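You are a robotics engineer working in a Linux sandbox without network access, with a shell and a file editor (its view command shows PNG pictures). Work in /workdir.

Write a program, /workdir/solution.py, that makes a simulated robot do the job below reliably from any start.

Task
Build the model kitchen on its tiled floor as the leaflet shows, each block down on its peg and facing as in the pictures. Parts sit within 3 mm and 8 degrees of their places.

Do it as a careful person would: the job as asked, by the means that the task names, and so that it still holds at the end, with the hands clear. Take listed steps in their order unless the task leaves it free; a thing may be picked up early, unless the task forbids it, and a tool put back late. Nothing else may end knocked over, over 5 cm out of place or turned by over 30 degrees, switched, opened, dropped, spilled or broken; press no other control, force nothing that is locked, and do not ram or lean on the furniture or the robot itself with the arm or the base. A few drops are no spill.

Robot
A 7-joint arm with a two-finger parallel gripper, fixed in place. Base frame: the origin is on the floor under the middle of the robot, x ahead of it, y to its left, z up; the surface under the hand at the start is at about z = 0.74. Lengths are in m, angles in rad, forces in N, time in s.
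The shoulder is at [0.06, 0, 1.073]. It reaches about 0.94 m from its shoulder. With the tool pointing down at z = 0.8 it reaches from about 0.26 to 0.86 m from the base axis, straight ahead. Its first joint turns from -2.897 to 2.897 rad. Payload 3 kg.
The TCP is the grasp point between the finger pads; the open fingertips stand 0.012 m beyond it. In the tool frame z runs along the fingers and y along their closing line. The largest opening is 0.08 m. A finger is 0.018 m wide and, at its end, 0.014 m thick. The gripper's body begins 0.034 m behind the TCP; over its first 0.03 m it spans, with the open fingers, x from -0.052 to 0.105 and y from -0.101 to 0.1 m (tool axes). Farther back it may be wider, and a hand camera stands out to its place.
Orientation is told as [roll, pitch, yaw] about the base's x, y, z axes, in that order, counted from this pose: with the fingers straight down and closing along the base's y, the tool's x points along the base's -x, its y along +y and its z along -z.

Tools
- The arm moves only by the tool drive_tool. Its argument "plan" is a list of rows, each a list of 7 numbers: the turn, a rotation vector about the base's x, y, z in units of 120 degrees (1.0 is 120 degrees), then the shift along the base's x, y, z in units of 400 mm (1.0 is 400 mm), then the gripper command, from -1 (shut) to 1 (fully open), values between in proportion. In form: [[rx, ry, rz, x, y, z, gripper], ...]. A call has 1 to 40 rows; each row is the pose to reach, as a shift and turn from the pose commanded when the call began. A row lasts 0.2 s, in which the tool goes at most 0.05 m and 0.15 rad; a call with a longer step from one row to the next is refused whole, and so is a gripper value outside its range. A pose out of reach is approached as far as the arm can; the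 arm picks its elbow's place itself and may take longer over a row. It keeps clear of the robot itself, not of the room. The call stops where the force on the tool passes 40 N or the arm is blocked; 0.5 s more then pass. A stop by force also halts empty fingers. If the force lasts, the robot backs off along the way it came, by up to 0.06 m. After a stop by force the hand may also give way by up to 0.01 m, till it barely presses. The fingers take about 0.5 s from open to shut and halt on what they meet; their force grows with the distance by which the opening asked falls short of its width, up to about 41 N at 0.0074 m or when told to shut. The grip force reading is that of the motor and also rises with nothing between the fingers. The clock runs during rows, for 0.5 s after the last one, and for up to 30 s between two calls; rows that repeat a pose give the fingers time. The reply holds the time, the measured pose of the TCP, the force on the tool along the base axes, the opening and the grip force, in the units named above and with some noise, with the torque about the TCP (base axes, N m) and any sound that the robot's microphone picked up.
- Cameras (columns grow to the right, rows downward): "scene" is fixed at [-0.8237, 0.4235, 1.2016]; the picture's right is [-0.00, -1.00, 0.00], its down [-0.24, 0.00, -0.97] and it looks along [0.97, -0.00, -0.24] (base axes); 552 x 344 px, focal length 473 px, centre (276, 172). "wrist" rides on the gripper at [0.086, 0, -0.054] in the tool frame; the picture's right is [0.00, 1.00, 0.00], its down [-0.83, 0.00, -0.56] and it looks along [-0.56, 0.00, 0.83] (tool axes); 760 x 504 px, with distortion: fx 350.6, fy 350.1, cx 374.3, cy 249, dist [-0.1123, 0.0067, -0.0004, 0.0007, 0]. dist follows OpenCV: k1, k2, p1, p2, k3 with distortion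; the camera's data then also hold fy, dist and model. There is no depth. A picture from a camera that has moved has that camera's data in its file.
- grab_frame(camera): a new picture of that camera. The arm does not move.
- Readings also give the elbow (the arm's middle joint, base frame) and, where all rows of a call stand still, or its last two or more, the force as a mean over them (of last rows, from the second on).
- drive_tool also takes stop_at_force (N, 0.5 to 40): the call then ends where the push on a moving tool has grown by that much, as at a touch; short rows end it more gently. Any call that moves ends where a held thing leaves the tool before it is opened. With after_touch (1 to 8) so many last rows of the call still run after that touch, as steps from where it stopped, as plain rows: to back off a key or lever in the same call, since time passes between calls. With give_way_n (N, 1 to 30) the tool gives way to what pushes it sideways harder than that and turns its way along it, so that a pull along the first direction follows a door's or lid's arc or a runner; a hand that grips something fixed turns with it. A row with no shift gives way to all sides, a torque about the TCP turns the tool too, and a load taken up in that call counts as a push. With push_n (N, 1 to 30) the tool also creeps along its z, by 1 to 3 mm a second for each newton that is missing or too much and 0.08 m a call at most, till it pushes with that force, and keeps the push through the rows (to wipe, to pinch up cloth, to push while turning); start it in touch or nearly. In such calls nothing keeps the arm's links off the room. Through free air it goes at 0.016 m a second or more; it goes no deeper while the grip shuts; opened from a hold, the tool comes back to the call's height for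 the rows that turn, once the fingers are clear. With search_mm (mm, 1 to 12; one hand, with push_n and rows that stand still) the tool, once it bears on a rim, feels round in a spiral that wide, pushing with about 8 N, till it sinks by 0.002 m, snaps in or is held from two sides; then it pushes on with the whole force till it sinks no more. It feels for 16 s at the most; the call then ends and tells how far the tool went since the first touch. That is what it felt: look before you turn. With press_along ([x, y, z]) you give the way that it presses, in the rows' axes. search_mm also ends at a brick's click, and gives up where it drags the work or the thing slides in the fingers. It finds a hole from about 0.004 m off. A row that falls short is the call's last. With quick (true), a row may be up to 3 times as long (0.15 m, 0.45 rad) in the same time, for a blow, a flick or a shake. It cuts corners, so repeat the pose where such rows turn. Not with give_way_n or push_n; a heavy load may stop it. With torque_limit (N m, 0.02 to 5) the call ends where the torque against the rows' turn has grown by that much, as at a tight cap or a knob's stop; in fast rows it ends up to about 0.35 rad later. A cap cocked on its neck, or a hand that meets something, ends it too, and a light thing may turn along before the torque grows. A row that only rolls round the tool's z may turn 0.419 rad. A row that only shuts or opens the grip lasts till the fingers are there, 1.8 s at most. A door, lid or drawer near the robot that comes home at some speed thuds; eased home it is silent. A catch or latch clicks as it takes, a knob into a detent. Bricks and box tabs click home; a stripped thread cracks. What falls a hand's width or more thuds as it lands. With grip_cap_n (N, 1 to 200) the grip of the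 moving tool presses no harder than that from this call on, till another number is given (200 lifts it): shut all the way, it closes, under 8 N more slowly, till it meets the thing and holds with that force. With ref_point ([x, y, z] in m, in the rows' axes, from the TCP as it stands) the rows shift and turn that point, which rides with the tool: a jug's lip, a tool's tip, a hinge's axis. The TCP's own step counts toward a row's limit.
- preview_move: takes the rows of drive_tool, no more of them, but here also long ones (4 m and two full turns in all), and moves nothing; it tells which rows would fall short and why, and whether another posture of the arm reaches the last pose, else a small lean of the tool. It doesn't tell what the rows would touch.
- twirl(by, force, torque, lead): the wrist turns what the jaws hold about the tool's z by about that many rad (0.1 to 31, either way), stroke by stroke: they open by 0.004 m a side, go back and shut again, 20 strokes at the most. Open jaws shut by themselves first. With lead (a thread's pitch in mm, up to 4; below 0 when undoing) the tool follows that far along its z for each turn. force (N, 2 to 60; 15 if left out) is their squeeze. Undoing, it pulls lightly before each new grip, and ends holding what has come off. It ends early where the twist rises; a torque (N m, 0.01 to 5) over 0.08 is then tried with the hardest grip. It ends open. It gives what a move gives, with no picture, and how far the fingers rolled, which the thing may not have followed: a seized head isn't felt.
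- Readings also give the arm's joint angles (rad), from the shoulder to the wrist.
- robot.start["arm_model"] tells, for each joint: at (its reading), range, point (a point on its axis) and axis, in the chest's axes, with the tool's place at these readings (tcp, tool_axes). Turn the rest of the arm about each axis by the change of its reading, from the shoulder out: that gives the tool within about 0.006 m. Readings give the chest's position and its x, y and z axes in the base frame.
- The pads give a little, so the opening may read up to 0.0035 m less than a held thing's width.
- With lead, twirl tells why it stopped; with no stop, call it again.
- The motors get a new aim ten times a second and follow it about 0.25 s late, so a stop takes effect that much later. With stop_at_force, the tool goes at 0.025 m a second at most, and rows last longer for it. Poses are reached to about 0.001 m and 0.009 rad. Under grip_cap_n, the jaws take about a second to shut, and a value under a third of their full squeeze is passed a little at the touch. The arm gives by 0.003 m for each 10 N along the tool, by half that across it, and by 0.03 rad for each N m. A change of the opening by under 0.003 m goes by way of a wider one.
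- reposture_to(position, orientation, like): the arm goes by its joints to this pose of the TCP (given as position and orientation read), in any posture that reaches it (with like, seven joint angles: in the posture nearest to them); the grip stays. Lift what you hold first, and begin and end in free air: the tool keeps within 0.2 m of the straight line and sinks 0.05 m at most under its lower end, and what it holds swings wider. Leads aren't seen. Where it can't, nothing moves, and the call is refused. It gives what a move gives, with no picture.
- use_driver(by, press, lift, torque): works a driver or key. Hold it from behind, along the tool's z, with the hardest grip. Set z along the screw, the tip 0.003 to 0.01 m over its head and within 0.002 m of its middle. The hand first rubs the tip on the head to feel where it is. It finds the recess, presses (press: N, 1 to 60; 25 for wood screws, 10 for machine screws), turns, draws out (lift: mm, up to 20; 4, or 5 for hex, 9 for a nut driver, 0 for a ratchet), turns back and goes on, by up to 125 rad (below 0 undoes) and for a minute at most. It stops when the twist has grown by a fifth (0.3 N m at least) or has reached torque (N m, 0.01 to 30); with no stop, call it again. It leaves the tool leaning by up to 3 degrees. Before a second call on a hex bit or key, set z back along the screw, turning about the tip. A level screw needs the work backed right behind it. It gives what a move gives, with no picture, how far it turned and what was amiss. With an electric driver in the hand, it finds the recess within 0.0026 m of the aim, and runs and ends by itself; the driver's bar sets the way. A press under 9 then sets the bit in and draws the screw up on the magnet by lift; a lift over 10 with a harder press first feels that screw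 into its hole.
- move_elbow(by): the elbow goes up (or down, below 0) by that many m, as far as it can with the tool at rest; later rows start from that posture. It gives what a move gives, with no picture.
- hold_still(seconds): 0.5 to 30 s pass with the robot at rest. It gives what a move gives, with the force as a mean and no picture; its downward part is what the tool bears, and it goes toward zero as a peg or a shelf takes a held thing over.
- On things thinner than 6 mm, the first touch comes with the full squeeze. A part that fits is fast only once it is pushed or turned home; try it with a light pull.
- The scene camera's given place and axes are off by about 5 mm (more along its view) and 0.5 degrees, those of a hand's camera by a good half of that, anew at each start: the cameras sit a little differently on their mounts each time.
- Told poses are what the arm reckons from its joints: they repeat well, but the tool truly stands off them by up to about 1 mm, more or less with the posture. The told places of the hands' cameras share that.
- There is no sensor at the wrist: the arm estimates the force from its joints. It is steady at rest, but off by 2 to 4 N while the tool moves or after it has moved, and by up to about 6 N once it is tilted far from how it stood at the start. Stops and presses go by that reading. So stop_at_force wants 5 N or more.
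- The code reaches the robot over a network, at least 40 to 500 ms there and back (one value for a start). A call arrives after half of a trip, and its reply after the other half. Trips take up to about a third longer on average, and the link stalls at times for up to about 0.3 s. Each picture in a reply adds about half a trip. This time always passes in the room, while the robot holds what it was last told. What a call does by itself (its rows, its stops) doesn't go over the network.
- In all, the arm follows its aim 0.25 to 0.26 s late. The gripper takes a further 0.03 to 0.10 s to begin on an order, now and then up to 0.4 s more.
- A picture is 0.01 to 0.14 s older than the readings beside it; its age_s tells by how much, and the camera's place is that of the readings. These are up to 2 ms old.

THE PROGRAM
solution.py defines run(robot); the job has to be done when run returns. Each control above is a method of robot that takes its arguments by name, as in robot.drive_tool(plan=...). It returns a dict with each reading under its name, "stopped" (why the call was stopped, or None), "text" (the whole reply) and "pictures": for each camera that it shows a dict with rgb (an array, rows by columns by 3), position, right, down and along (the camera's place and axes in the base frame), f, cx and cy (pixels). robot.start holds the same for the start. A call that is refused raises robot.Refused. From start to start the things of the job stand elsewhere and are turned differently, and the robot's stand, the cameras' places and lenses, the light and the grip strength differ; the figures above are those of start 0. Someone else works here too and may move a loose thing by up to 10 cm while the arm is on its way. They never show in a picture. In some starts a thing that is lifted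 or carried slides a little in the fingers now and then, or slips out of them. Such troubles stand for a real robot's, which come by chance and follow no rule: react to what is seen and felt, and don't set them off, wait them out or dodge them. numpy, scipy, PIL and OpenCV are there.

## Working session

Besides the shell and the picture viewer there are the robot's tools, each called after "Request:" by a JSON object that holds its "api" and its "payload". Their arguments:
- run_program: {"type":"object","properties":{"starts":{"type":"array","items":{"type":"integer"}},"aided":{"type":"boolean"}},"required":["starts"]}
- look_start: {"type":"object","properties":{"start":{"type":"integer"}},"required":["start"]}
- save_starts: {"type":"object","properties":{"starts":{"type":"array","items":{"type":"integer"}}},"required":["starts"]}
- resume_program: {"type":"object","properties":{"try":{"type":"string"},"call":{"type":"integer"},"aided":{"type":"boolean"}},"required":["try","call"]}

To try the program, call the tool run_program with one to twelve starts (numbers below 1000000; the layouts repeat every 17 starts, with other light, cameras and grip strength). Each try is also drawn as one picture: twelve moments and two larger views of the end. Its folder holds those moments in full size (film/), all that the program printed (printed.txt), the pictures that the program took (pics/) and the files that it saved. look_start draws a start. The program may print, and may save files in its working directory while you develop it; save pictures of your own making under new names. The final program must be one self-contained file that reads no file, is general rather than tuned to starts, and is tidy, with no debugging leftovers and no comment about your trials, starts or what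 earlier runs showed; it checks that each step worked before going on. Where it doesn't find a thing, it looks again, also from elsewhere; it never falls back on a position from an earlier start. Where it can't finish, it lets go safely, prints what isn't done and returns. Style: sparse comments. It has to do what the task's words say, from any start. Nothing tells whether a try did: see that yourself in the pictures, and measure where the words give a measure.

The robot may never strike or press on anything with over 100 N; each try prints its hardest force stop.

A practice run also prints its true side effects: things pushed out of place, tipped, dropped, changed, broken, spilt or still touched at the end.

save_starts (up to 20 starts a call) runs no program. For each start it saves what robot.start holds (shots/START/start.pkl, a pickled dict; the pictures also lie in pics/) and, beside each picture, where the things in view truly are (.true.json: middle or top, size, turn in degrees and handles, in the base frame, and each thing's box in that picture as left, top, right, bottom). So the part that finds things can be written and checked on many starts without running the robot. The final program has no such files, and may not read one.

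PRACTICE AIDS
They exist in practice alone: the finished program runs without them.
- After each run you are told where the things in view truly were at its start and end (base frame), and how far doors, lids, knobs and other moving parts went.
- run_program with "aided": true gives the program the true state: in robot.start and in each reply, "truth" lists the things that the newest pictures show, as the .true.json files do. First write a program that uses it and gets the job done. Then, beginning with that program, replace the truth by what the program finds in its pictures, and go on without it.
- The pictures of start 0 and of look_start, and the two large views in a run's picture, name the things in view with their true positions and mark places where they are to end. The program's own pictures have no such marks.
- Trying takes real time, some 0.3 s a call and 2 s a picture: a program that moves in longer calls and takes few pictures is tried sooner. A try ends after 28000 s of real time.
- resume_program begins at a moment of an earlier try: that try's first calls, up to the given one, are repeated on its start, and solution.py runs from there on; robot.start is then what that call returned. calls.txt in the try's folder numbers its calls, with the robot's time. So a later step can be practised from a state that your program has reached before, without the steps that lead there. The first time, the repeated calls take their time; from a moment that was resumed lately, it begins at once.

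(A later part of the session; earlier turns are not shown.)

View /workdir/pics/a.png

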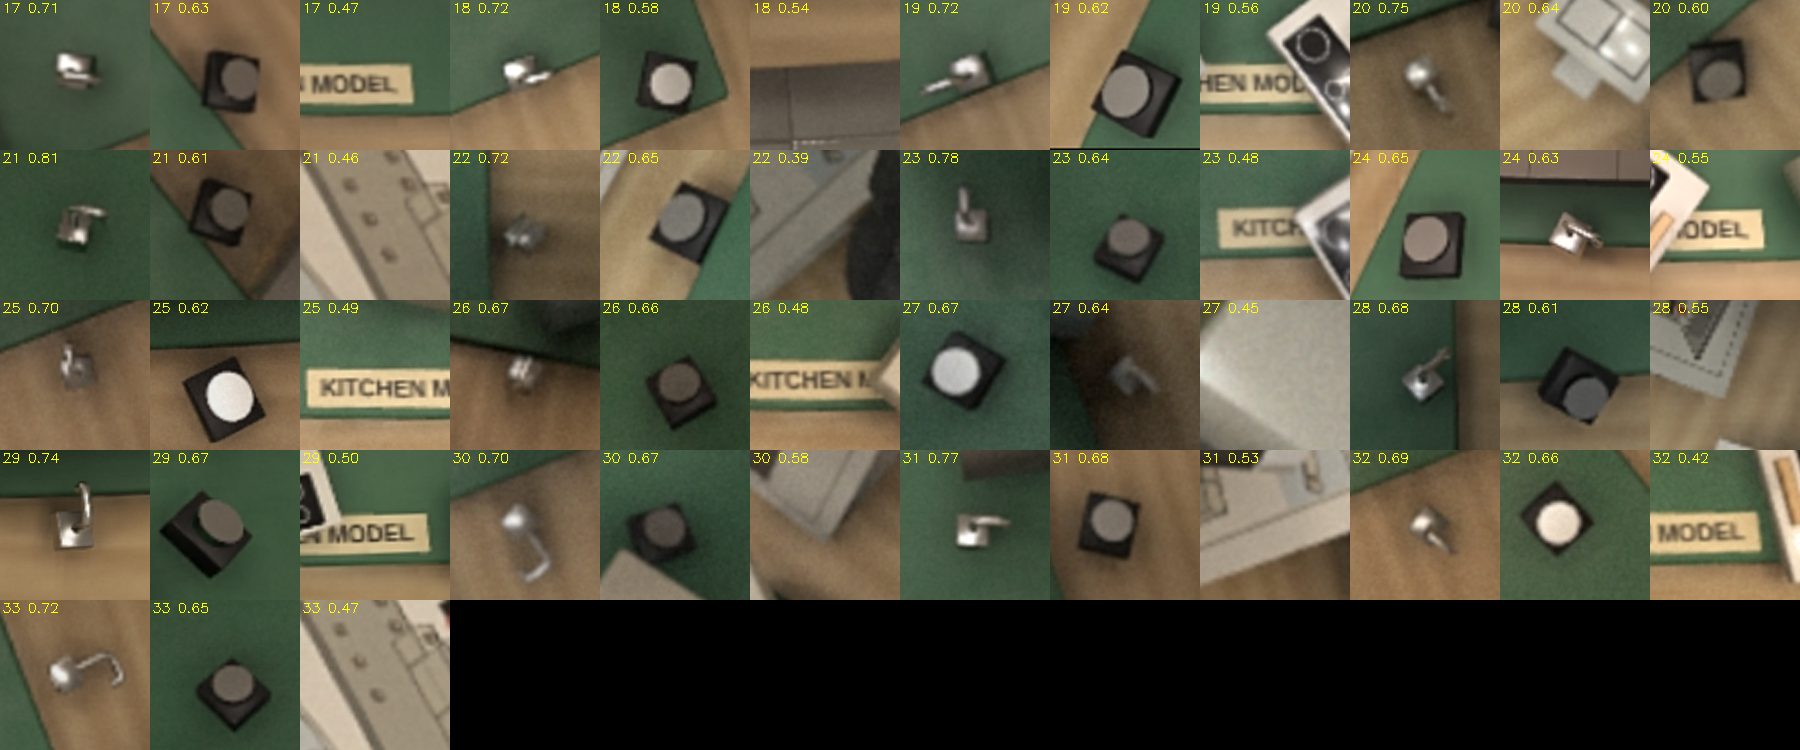

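```bash
cd /workdir; ls; wc -l src/*.py dev/*.py
```

```text
__pycache__
dev
pics
runs
shots
solution.py
src
start0
   153 src/00_head.py
    23 src/10_parts.py
   263 src/20_view.py
   112 src/25_bench.py
   134 src/28_kinds.py
   233 src/30_find.py
    76 src/35_chain.py
   119 src/40_arm.py
    68 src/60_job.py
    40 dev/ba.py
    32 dev/basic.py
    24 dev/cam.py
    22 dev/crops.py
    24 dev/det.py
    20 dev/e1.py
    22 dev/e2.py
    48 dev/e3.py
    26 dev/e4.py
    81 dev/e5.py
    60 dev/e6.py
     6 dev/e7.py
    36 dev/faces.py
    11 dev/fake.py
    53 dev/geom.py
    40 dev/lib.py
    18 dev/logger.py
    19 dev/marks.py
    10 dev/marks2.py
    21 dev/ori.py
  1794 total
```

```bash
cd /workdir; cat src/00_head.py src/10_parts.py src/20_view.py
```

```text
"""Builds the model kitchen of the leaflet on its tiled floor."""
import functools
import itertools
import math

import cv2
import numpy as np
from scipy import ndimage, special
from scipy.spatial.transform import Rotation

cv2.setNumThreads(1)

MM = 0.001
UP = np.array([0.0, 0.0, 1.0])
CORNERS = np.array(list(itertools.product((-1.0, 1.0), repeat=3)))


# ---------------------------------------------------------------- geometry

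def unit(v):
    return v / np.maximum(np.linalg.norm(v, axis=-1, keepdims=True), 1e-12)


def wrap(angle):
    return (angle + math.pi) % (2 * math.pi) - math.pi


def turn(w):
    return Rotation.from_rotvec(w).as_matrix()


def turn_z(angle):
    return turn(np.multiply.outer(angle, UP))


def turn_vector(R):
    return Rotation.from_matrix(R).as_rotvec()


def pose(R=np.eye(3), p=(0.0, 0.0, 0.0)):
    R, p = np.asarray(R), np.asarray(p)
    T = np.zeros(np.broadcast_shapes(R.shape[:-2], p.shape[:-1]) + (4, 4))
    T[..., :3, :3], T[..., :3, 3], T[..., 3, 3] = R, p, 1.0
    return T


def inverse(T):
    R = np.swapaxes(T[..., :3, :3], -1, -2)
    return pose(R, -(R @ T[..., :3, 3:])[..., 0])


def apply(T, points):
    return np.asarray(points) @ np.swapaxes(T[..., :3, :3], -1, -2) + (T[:3, 3] if T.ndim == 2 else T[..., None, :3, 3])


def shifted(T, by):
    return pose(T[..., :3, :3], T[..., :3, 3] + by)


def twisted(T, step, about):
    """T turned by step[3:] about a point and then shifted by step[:3]."""
    R = turn(step[..., 3:])
    return pose(R, about + step[..., :3] - R @ about) @ T


def grid(*axes):
    return np.stack(np.meshgrid(*axes, indexing="ij"), -1)


def heading(T):
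    return math.atan2(T[1, 0], T[0, 0])


def angle_between(A, B):
    return float(np.linalg.norm(turn_vector(A[:3, :3] @ B[:3, :3].T)))


class Boxes:
    """Oriented boxes: their poses (n, 4, 4) and half sizes (n, 3)."""

    def __init__(self, poses=(), halves=()):
        self.poses = np.reshape(poses, (-1, 4, 4))
        self.halves = np.reshape(halves, (-1, 3))

    @staticmethod
    def spanning(spans):
        spans = np.reshape(spans, (-1, 3, 2)) * MM
        return Boxes(pose(p=spans.mean(2)), np.abs(spans[..., 1] - spans[..., 0]) / 2)

    def __add__(self, other):
        return Boxes(np.concatenate([self.poses, other.poses]), np.concatenate([self.halves, other.halves]))

    def __len__(self):
        return len(self.halves)

    def __getitem__(self, index):
        return Boxes(self.poses[index], self.halves[index])

    def moved(self, T):
        return Boxes(T @ self.poses, self.halves)

    def grown(self, by):
        return Boxes(self.poses, self.halves + by)

    def corners(self):
        return apply(self.poses, CORNERS * self.halves[:, None]).reshape(-1, 3)

    def local(self, points):
        return (points - self.poses[:, None, :3, 3]) @ self.poses[:, :3, :3]

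    def contain(self, points):
        return (np.abs(self.local(points)) <= self.halves[:, None]).all(2).any(0)

    def hide(self, eye, points):
        """Which of the points lie behind or inside a box, as seen from the eye."""
        middle = points.mean(0)
        sight, to_box = middle - eye, self.poses[:, :3, 3] - eye
        along = np.clip(to_box @ sight / (sight @ sight), 0, 1)
        spread = np.linalg.norm(points - middle, axis=1).max()
        near = self[np.linalg.norm(to_box - along[:, None] * sight, axis=1) < spread + np.linalg.norm(self.halves, axis=1)]
        start = near.local(eye[None])
        step = 1 / (near.local(points) - start + 1e-12)
        centre, width = -start * step, np.abs(near.halves[:, None] * step)
        low, high = centre - width, centre + width
        enter = np.maximum(np.maximum(low[..., 0], low[..., 1]), low[..., 2])
        leave = np.minimum(np.minimum(high[..., 0], high[..., 1]), high[..., 2])
        return ((enter < leave) & (enter < 1) & (leave > 0)).any(0)

    def clearance(self, placements, others, cap=0.03):
        """For each placement of these boxes, a lower bound of their distance from the others."""
        result = np.full(len(placements), cap)
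        mine = placements[:, None] @ self.poses
        offset = others.local(mine[..., :3, 3].reshape(-1, 3))
        rough = np.linalg.norm(np.maximum(np.abs(offset) - others.halves[:, None], 0), axis=2)
        j, k = np.nonzero(rough < np.tile(np.linalg.norm(self.halves, axis=1), len(placements)) + cap)
        for s in range(0, len(j), 20000):
            jj, kk = j[s:s + 20000], k[s:s + 20000]
            R = np.swapaxes(others.poses[jj, :3, :3], 1, 2) @ mine.reshape(-1, 4, 4)[kk, :3, :3]
            t, a, b, A = offset[jj, kk], others.halves[jj], self.halves[kk % len(self)], np.abs(R)
            gap = np.maximum((np.abs(t) - a - (A @ b[..., None])[..., 0]).max(1),
                             (np.abs((t[:, None] @ R)[:, 0]) - b - (a[:, None] @ A)[:, 0]).max(1))
            u, v = [1, 2, 0], [2, 0, 1]
            cross = (np.abs(t[:, v, None] * R[:, u] - t[:, u, None] * R[:, v])
                     - a[:, u, None] * A[:, v] - a[:, v, None] * A[:, u]
                     - b[:, None, u] * A[:, :, v] - b[:, None, v] * A[:, :, u])
            sine = np.sqrt(np.maximum(1 - R * R, 1e-9))
            gap = np.maximum(gap, np.where(sine > 0.02, cross / sine, -1.0).max((1, 2)))
            np.minimum.at(result, kk // len(self), gap)
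        return result


def join(groups):
    return sum(groups, Boxes())


# ---------------------------------------------------------------- the kit and its leaflet (sizes in mm)

PEG_HEIGHT = 5


def block(width, depth, low, high, x=0.0, y=0.0):
    return x - width / 2, x + width / 2, y - depth / 2, y + depth / 2, low, high


def peg(level, x=0.0, y=0.0, width=14, depth=14):
    return block(width, depth, level, level + PEG_HEIGHT, x, y)


ROW, ISLAND_ROW, MIDDLE, ISLAND_MIDDLE = 62.0, -50.0, 20.5, -30.5
FLOOR_PEGS = [(x, ROW) for x in (-118.5, -77.5, -36.5, MIDDLE, 77.5, 118.5)] + [(ISLAND_MIDDLE + x, ISLAND_ROW) for x in (-51, 0, 51)]
FLOOR = Boxes.spanning([block(290, 190, -15, 0)] + [peg(0, x, y) for x, y in FLOOR_PEGS])
TILE_LINES = ([((x, -94, 0), (x, 94, 0), UP, True) for x in range(-120, 121, 40)]
              + [((-144, y, 0), (144, y, 0), UP, True) for y in range(-80, 81, 40)])
BENCH_HEIGHT, MAT_LEVEL, TABLE_LEVEL, TRAY_HEIGHT = 0.74, -0.015, -0.025, 0.06
WORK_MAT = Boxes.spanning(block(900, 320, -10, 0))
LEAFLET = Boxes.spanning(block(420, 3, 0, 300, y=1.5))


# ---------------------------------------------------------------- pictures

HIDDEN, THING, WOOD, MAT = range(4)
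WOOD_HUE, MAT_HUE = (0.073, -0.173), (-0.37, -0.153)


def tint(rgb):
    """Red and blue against green, as logarithms, and the logarithm of green."""
    r, g, b = np.moveaxis(np.log(np.asarray(rgb, np.float32) + 6), -1, 0)
    return np.stack([r - g, b - g, g], -1)


def has_hue(tints, hue, least, aside):
    along = tints[..., :2] @ np.float32(hue) / np.dot(hue, hue)
    return (along > least) & (along < 2.3) & (np.abs(tints[..., :2] @ unit(np.float32([-hue[1], hue[0]]))) < aside)


class View:
    """A picture with its camera. `mount` corrects the told place of the camera; `grey` is the tiled floor's tint."""

    def __init__(self, picture, mount=np.eye(4), blind=Boxes(), grey=None):
        self.rgb, self.grey = np.ascontiguousarray(picture["rgb"], dtype=np.uint8), grey
        axes = Rotation.from_matrix(np.array([picture["right"], picture["down"], picture["along"]]).T).as_matrix()
        self.told = pose(axes, picture["position"])
        self.T = self.told @ mount
        self.focal = np.array([picture["f"], picture.get("fy", picture["f"])])
        self.centre = np.array([picture["cx"], picture["cy"]])
        self.dist = np.array(picture.get("dist", np.zeros(5)), dtype=float)
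        self.size = np.array(self.rgb.shape[1::-1])
        self.free = cv2.circle(np.zeros(self.rgb.shape[:2], np.uint8), self.centre.astype(int), int(1.17 * self.focal[0]), 1, -1)
        self.free[self.silhouette(blind.moved(self.told))] = 0

    @property
    def eye(self):
        return self.T[:3, 3]

    def project(self, points):
        q = (points - self.eye) @ self.T[:3, :3]
        depth = np.maximum(q[..., 2], 1e-4)
        x, y = np.clip(q[..., 0] / depth, -4, 4), np.clip(q[..., 1] / depth, -4, 4)
        k1, k2, p1, p2, k3 = self.dist
        r2 = np.minimum(x * x + y * y, 2.6)
        gain = 1 + r2 * (k1 + r2 * (k2 + r2 * k3)) + 2 * (p1 * y + p2 * x)
        return np.stack([x * gain + p2 * r2, y * gain + p1 * r2], -1) * self.focal + self.centre

    def slope(self, points):
        """How the pixel of each point changes as the point moves: (n, 2, 3)."""
        uv = self.project(points[:, None] + np.vstack([np.zeros(3), np.eye(3) * 1e-5]))
        return np.swapaxes(uv[:, 1:] - uv[:, :1], 1, 2) / 1e-5

    def rays(self, uv):
        K = np.array([[self.focal[0], 0, self.centre[0]], [0, self.focal[1], self.centre[1]], [0, 0, 1]])
        xy = cv2.undistortPointsIter(np.reshape(uv, (-1, 1, 2)).astype(float), K, self.dist, None, None, (3, 30, 1e-6))
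        return np.column_stack([xy[:, 0], np.ones(len(xy))]) @ self.T[:3, :3].T

    def on_level(self, uv, z):
        rays = self.rays(uv)
        return self.eye + rays * ((z - self.eye[2]) / np.minimum(rays[:, 2], -1e-3))[:, None]

    def silhouette(self, boxes):
        mask = np.zeros(self.rgb.shape[:2], np.uint8)
        for box in boxes.corners().reshape(-1, 8, 3):
            outline = self.project((box[:, None] + box).reshape(-1, 3) / 2)
            cv2.fillConvexPoly(mask, cv2.convexHull(np.clip(outline, -3000, 3000).astype(np.int32)), 1)
        return mask > 0

    def lookup(self, image, uv):
        """The image's values at the nearest pixels, and 0 outside of it."""
        u, v = (uv[..., 0] + 0.5).astype(np.int32), (uv[..., 1] + 0.5).astype(np.int32)
        inside = (u >= 4) & (v >= 4) & (u < self.size[0] - 4) & (v < self.size[1] - 4)
        values = image[v * inside, u * inside]
        return values * inside.reshape(inside.shape + (1,) * (image.ndim - 2))

    def shows(self, uv):
        return self.lookup(self.free, uv) > 0

    def colours(self, uv):
        grid = np.reshape(uv, (len(uv), -1, 2)).astype(np.float32)
        values = cv2.remap(self.rgb, grid, None, cv2.INTER_LINEAR, borderMode=cv2.BORDER_REPLICATE)
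        return values.reshape(uv.shape[:-1] + (3,)).astype(np.float32)

    def flattened(self, T, xs, ys):
        """The picture laid onto the plane z = 0 of a frame, and where it shows that plane."""
        uv = self.project(apply(T, grid(xs, ys, [0.0])[:, :, 0]))
        return self.colours(uv), self.shows(uv)

    def tints(self):
        return (tint(cv2.GaussianBlur(self.rgb.astype(np.float32), (0, 0), 1.0)) - self.grey).astype(np.float16)

    def cover(self):
        """Each pixel as HIDDEN by the hand, taken by a THING, or bare WOOD or MAT."""
        tints = self.tints.astype(np.float32)
        return np.uint8(np.select([has_hue(tints, WOOD_HUE, 0.6, 0.1), has_hue(tints, MAT_HUE, 0.55, 0.13)], [WOOD, MAT], THING) * self.free)

    def edge_map(self):
        """At half size, for six directions: how near each pixel is to an edge that runs that way."""
        image = cv2.GaussianBlur(self.rgb.astype(np.float32), (0, 0), 1.1)
        image = np.log(image + 30)
        dx, dy = cv2.Sobel(image, -1, 1, 0), cv2.Sobel(image, -1, 0, 1)
        xx, yy, xy = (dx * dx).sum(2), (dy * dy).sum(2), (dx * dy).sum(2)
        power, angle = xx + yy, 0.5 * np.arctan2(2 * xy, xx - yy)
        crest = cv2.Canny(*(np.int16(1000 * np.sqrt(power) * f(angle)) for f in (np.cos, np.sin)), 60, 110, L2gradient=True)
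        near_thing = cv2.dilate(cv2.morphologyEx(np.uint8(self.cover == THING), cv2.MORPH_OPEN, np.ones((3, 3))), np.ones((5, 5)))
        strength = 255 * power / (power + 0.035) * (crest > 0) * self.free * (0.35 + 0.65 * near_thing)
        layers = []
        for k in range(6):
            layer = np.uint8(strength * (np.abs(np.sin(angle - k * math.pi / 6)) > 0.92))
            for radius in range(7):
                shape = cv2.getStructuringElement(cv2.MORPH_CROSS if radius % 2 else cv2.MORPH_RECT, (3, 3))
                layer = np.maximum(layer, cv2.subtract(cv2.dilate(layer, shape), 30))
            layers.append(np.where(self.free, np.maximum(layer, 1), 0)[::2, ::2])
        return np.pad(np.array(layers), ((0, 0), (1, 1), (1, 1)))

    def find_edges(self, points, tangents, thin, reach):
        """Searches across each model edge for an edge (or a thin dark line) in the picture.

        Returns the offsets in pixels, their strengths and how the offsets change as the points move."""
        uv, slope = self.project(points), self.slope(points)
        along = unit((slope @ tangents[..., None])[..., 0])
        across = along[:, ::-1] * (-1, 1)
        steps = np.arange(-math.ceil(reach) - 3, math.ceil(reach) + 4)
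        strip = (uv[:, None, None] + steps[:, None, None] * across[:, None, None]
                 + np.array([-2.0, 0.0, 2.0])[:, None] * along[:, None, None])
        profile = self.colours(strip).sum(2) / 3
        level = profile[:, 2:-2].sum(2) / 3
        contrast = np.linalg.norm(profile[:, 3:-1] - profile[:, 1:-3], axis=2)
        dip = np.maximum((profile[:, 4:] + profile[:, :-4]).sum(2) / 3 - 2 * level, 0)
        contrast = np.where(thin[:, None], dip, contrast)
        left, middle, right = contrast[:, :-2], contrast[:, 1:-1], contrast[:, 2:]
        offset = steps[3:-3] + np.clip(0.5 * (right - left) / np.maximum(2 * middle - left - right, 1e-6), -0.5, 0.5)
        ratio = (middle / (level[:, 1:-1] + 40) / 0.09) ** 2
        strength = ratio / (1 + ratio) * (middle >= left) * (middle >= right) * (np.abs(offset) <= reach)
        best = np.argmax(strength * ratio ** 0.1 * np.exp(-(offset / reach) ** 2), axis=1)
        rows = np.arange(len(best))
        return offset[rows, best], strength[rows, best], (across[:, None] @ slope)[:, 0]


class Outline:
    """Sample points along the edges of a shape, with the faces that meet there."""

    def __init__(self, boxes, spacing, lines=(), counts=None):
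        segments = []
        for T, half in zip(boxes.poses, boxes.halves):
            for a in range(3):
                for s, t in itertools.product((-1, 1), repeat=2):
                    n1, n2 = s * T[:3, (a + 1) % 3], t * T[:3, (a + 2) % 3]
                    middle = T[:3, 3] + n1 * half[(a + 1) % 3] + n2 * half[(a + 2) % 3]
                    if half[a] > 3.1 * MM:
                        segments.append((middle, T[:3, a] * half[a], n1, n2, False))
        for start, end, normal, thin in lines:
            start, end = np.array(start) * MM, np.array(end) * MM
            segments.append(((start + end) / 2, (end - start) / 2, normal, normal, thin))
        self.counts = counts or [max(2, round(2 * np.linalg.norm(s[1]) / spacing)) for s in segments]
        rows = [(middle + half * (1 - min(0.3, MM / np.linalg.norm(half))) * ((2 * k + 1) / n - 1), unit(half), n1, n2, thin, i)
                for i, ((middle, half, n1, n2, thin), n) in enumerate(zip(segments, self.counts)) for k in range(n)]
        self.points, self.tangents, self.n1, self.n2, self.thin, self.edge = (np.array(column) for column in zip(*rows))
        self.solid = boxes.grown(-0.3 * MM)

    def visible(self, view, T, others=Boxes()):
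        """Indices of the samples in sight, and which of those lie on the silhouette."""
        eye = apply(inverse(T), view.eye)
        sight = unit(eye - self.points)
        a, b = (sight * self.n1).sum(1), (sight * self.n2).sum(1)
        front, back = np.maximum(a, b), np.minimum(a, b)
        sliver = (back > 0) & (back < 0.1)
        index = np.flatnonzero((front > 0.1) & ~sliver & view.shows(view.project(apply(T, self.points))))
        if len(index):
            index = index[~(self.solid + others.moved(inverse(T))).hide(eye, self.points[index] + sight[index] * 0.6 * MM)]
        return index, back[index] < 0


def edge_rows(outline, T, view, index, reach, about):
    """Weighted linear equations for a small motion of T that brings its edges onto the picture's."""
    points = apply(T, outline.points[index])
    offset, strength, slope = view.find_edges(points, outline.tangents[index] @ T[:3, :3].T, outline.thin[index], reach)
    return np.hstack([slope, np.cross(points - about, slope)]), offset, strength


def robust_step(J, offset, strength, scale, stiffness, pull):
    """Solves J step = offset, outliers aside, against springs that pull the step towards `pull`."""
    step = np.zeros(J.shape[1])
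    for spread in (2.0, 1.3, 1.0, 1.0):
        weighted = J.T * (strength / (1 + ((offset - J @ step) / (scale * spread)) ** 2) ** 2)
        step = np.linalg.solve(weighted @ J + np.diag(stiffness), weighted @ offset + stiffness * pull)
    return step


LOOSE, TIGHT = np.repeat([0.02, 0.4], 3), np.repeat([0.001, 0.01], 3)


def fit(outline, T, views, others=Boxes(), reaches=(6, 4, 3, 2), play=LOOSE):
    """Refines a pose on the edges in the views; `play` is how far each coordinate is expected to be off."""
    about = apply(T, outline.points.mean(0))
    total = np.zeros(6)
    for reach in reaches:
        seen = [(view, outline.visible(view, T, others)[0]) for view in views]
        rows = [edge_rows(outline, T, view, index, reach, about + total[:3]) for view, index in seen if len(index)]
        if not rows:
            break
        J, offset, strength = (np.concatenate(column) for column in zip(*rows))
        step = robust_step(J, offset, strength, 0.4 * reach, (0.5 * reach / play) ** 2, -total)
        T = twisted(T, step, about + total[:3])
        total += step
    return T


def agreement(outline, T, views, others=Boxes(), reach=1.5):
    """The share of the edges in sight that the pictures bear out, and how much of them is in sight."""
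    found = expected = 0.0
    for view in views:
        index, silhouette = outline.visible(view, T, others)
        if len(index):
            _, offset, strength = edge_rows(outline, T, view, index, reach + 0.5, T[:3, 3])
            weight = np.where(silhouette, 1.0, 0.5)
            found += weight @ (strength * np.exp(-0.5 * (offset / reach) ** 2))
            expected += weight.sum()
    return found / (expected + 1.0), expected


BOX_EDGES = np.array([(i, j) for i, j in itertools.combinations(range(8), 2) if np.abs(CORNERS[i] - CORNERS[j]).sum() == 2])
EDGE_MIDDLES = CORNERS[BOX_EDGES].mean(1)


def rough_score(half, views, poses):
    """For many poses of a box: how much of its edges lies near edges in the pictures."""
    if len(poses) > 3000:
        return np.concatenate([rough_score(half, views, poses[i:i + 3000]) for i in range(0, len(poses), 3000)])
    points = apply(poses, np.vstack([CORNERS, EDGE_MIDDLES]) * half)
    found, expected = np.zeros(len(poses)), np.full(len(poses), 30.0)
    for view in views:
        eye = ((view.eye - poses[:, None, :3, 3]) @ poses[:, :3, :3]).astype(np.float32)
        faces = ((eye * np.float32(EDGE_MIDDLES) > half) @ np.ones(3, np.float32))
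        uv = np.float32(view.project(points) / 2 + 1.5)
        first, middle, last = uv[:, BOX_EDGES[:, 0]], uv[:, 8:], uv[:, BOX_EDGES[:, 1]]
        du, dv = np.moveaxis(last - first, -1, 0)
        weight = np.minimum(np.hypot(du, dv), 45) * np.float32([0, 1, 0.5])[faces.astype(int)]
        layer = np.rint(np.arctan2(dv, du) * (6 / math.pi) + 12).astype(np.int32) % 6
        _, rows, columns = view.edge_map.shape
        for at in (0.75 * first + 0.25 * middle, 0.25 * first + 0.75 * middle, 0.25 * last + 0.75 * middle, 0.75 * last + 0.25 * middle):
            u, v = np.clip(at[..., 0], 0, columns - 1).astype(np.int32), np.clip(at[..., 1], 0, rows - 1).astype(np.int32)
            near = view.edge_map.take((layer * rows + v) * columns + u)
            found += (weight * near).sum(1) / 255
            expected += (weight * (near > 0)).sum(1)
    return found / expected


def climb(score, half, poses, spread, rounds=7, tries=40):
    """Moves each pose of a box to where its score is higher, by random steps that shrink."""
    random = np.random.default_rng(0)
    for k in range(rounds):
        steps = random.normal(size=(len(poses), tries, 6)) * np.repeat(spread, 3) * 0.76 ** k * (random.random((len(poses), tries, 6)) < 0.6)
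        steps[:, 0] = 0
        pivots = apply(poses, random.uniform(-1, 1, (tries, 3)) * half)
        R = turn(steps[..., 3:].reshape(-1, 3)).reshape(len(poses), tries, 3, 3)
        moved = pose(R, pivots + steps[..., :3] - (R @ pivots[..., None])[..., 0]) @ poses[:, None]
        scores = score(moved.reshape(-1, 4, 4)).reshape(len(poses), tries)
        poses = moved[np.arange(len(poses)), scores.argmax(1)]
    return poses, scores.max(1)
```

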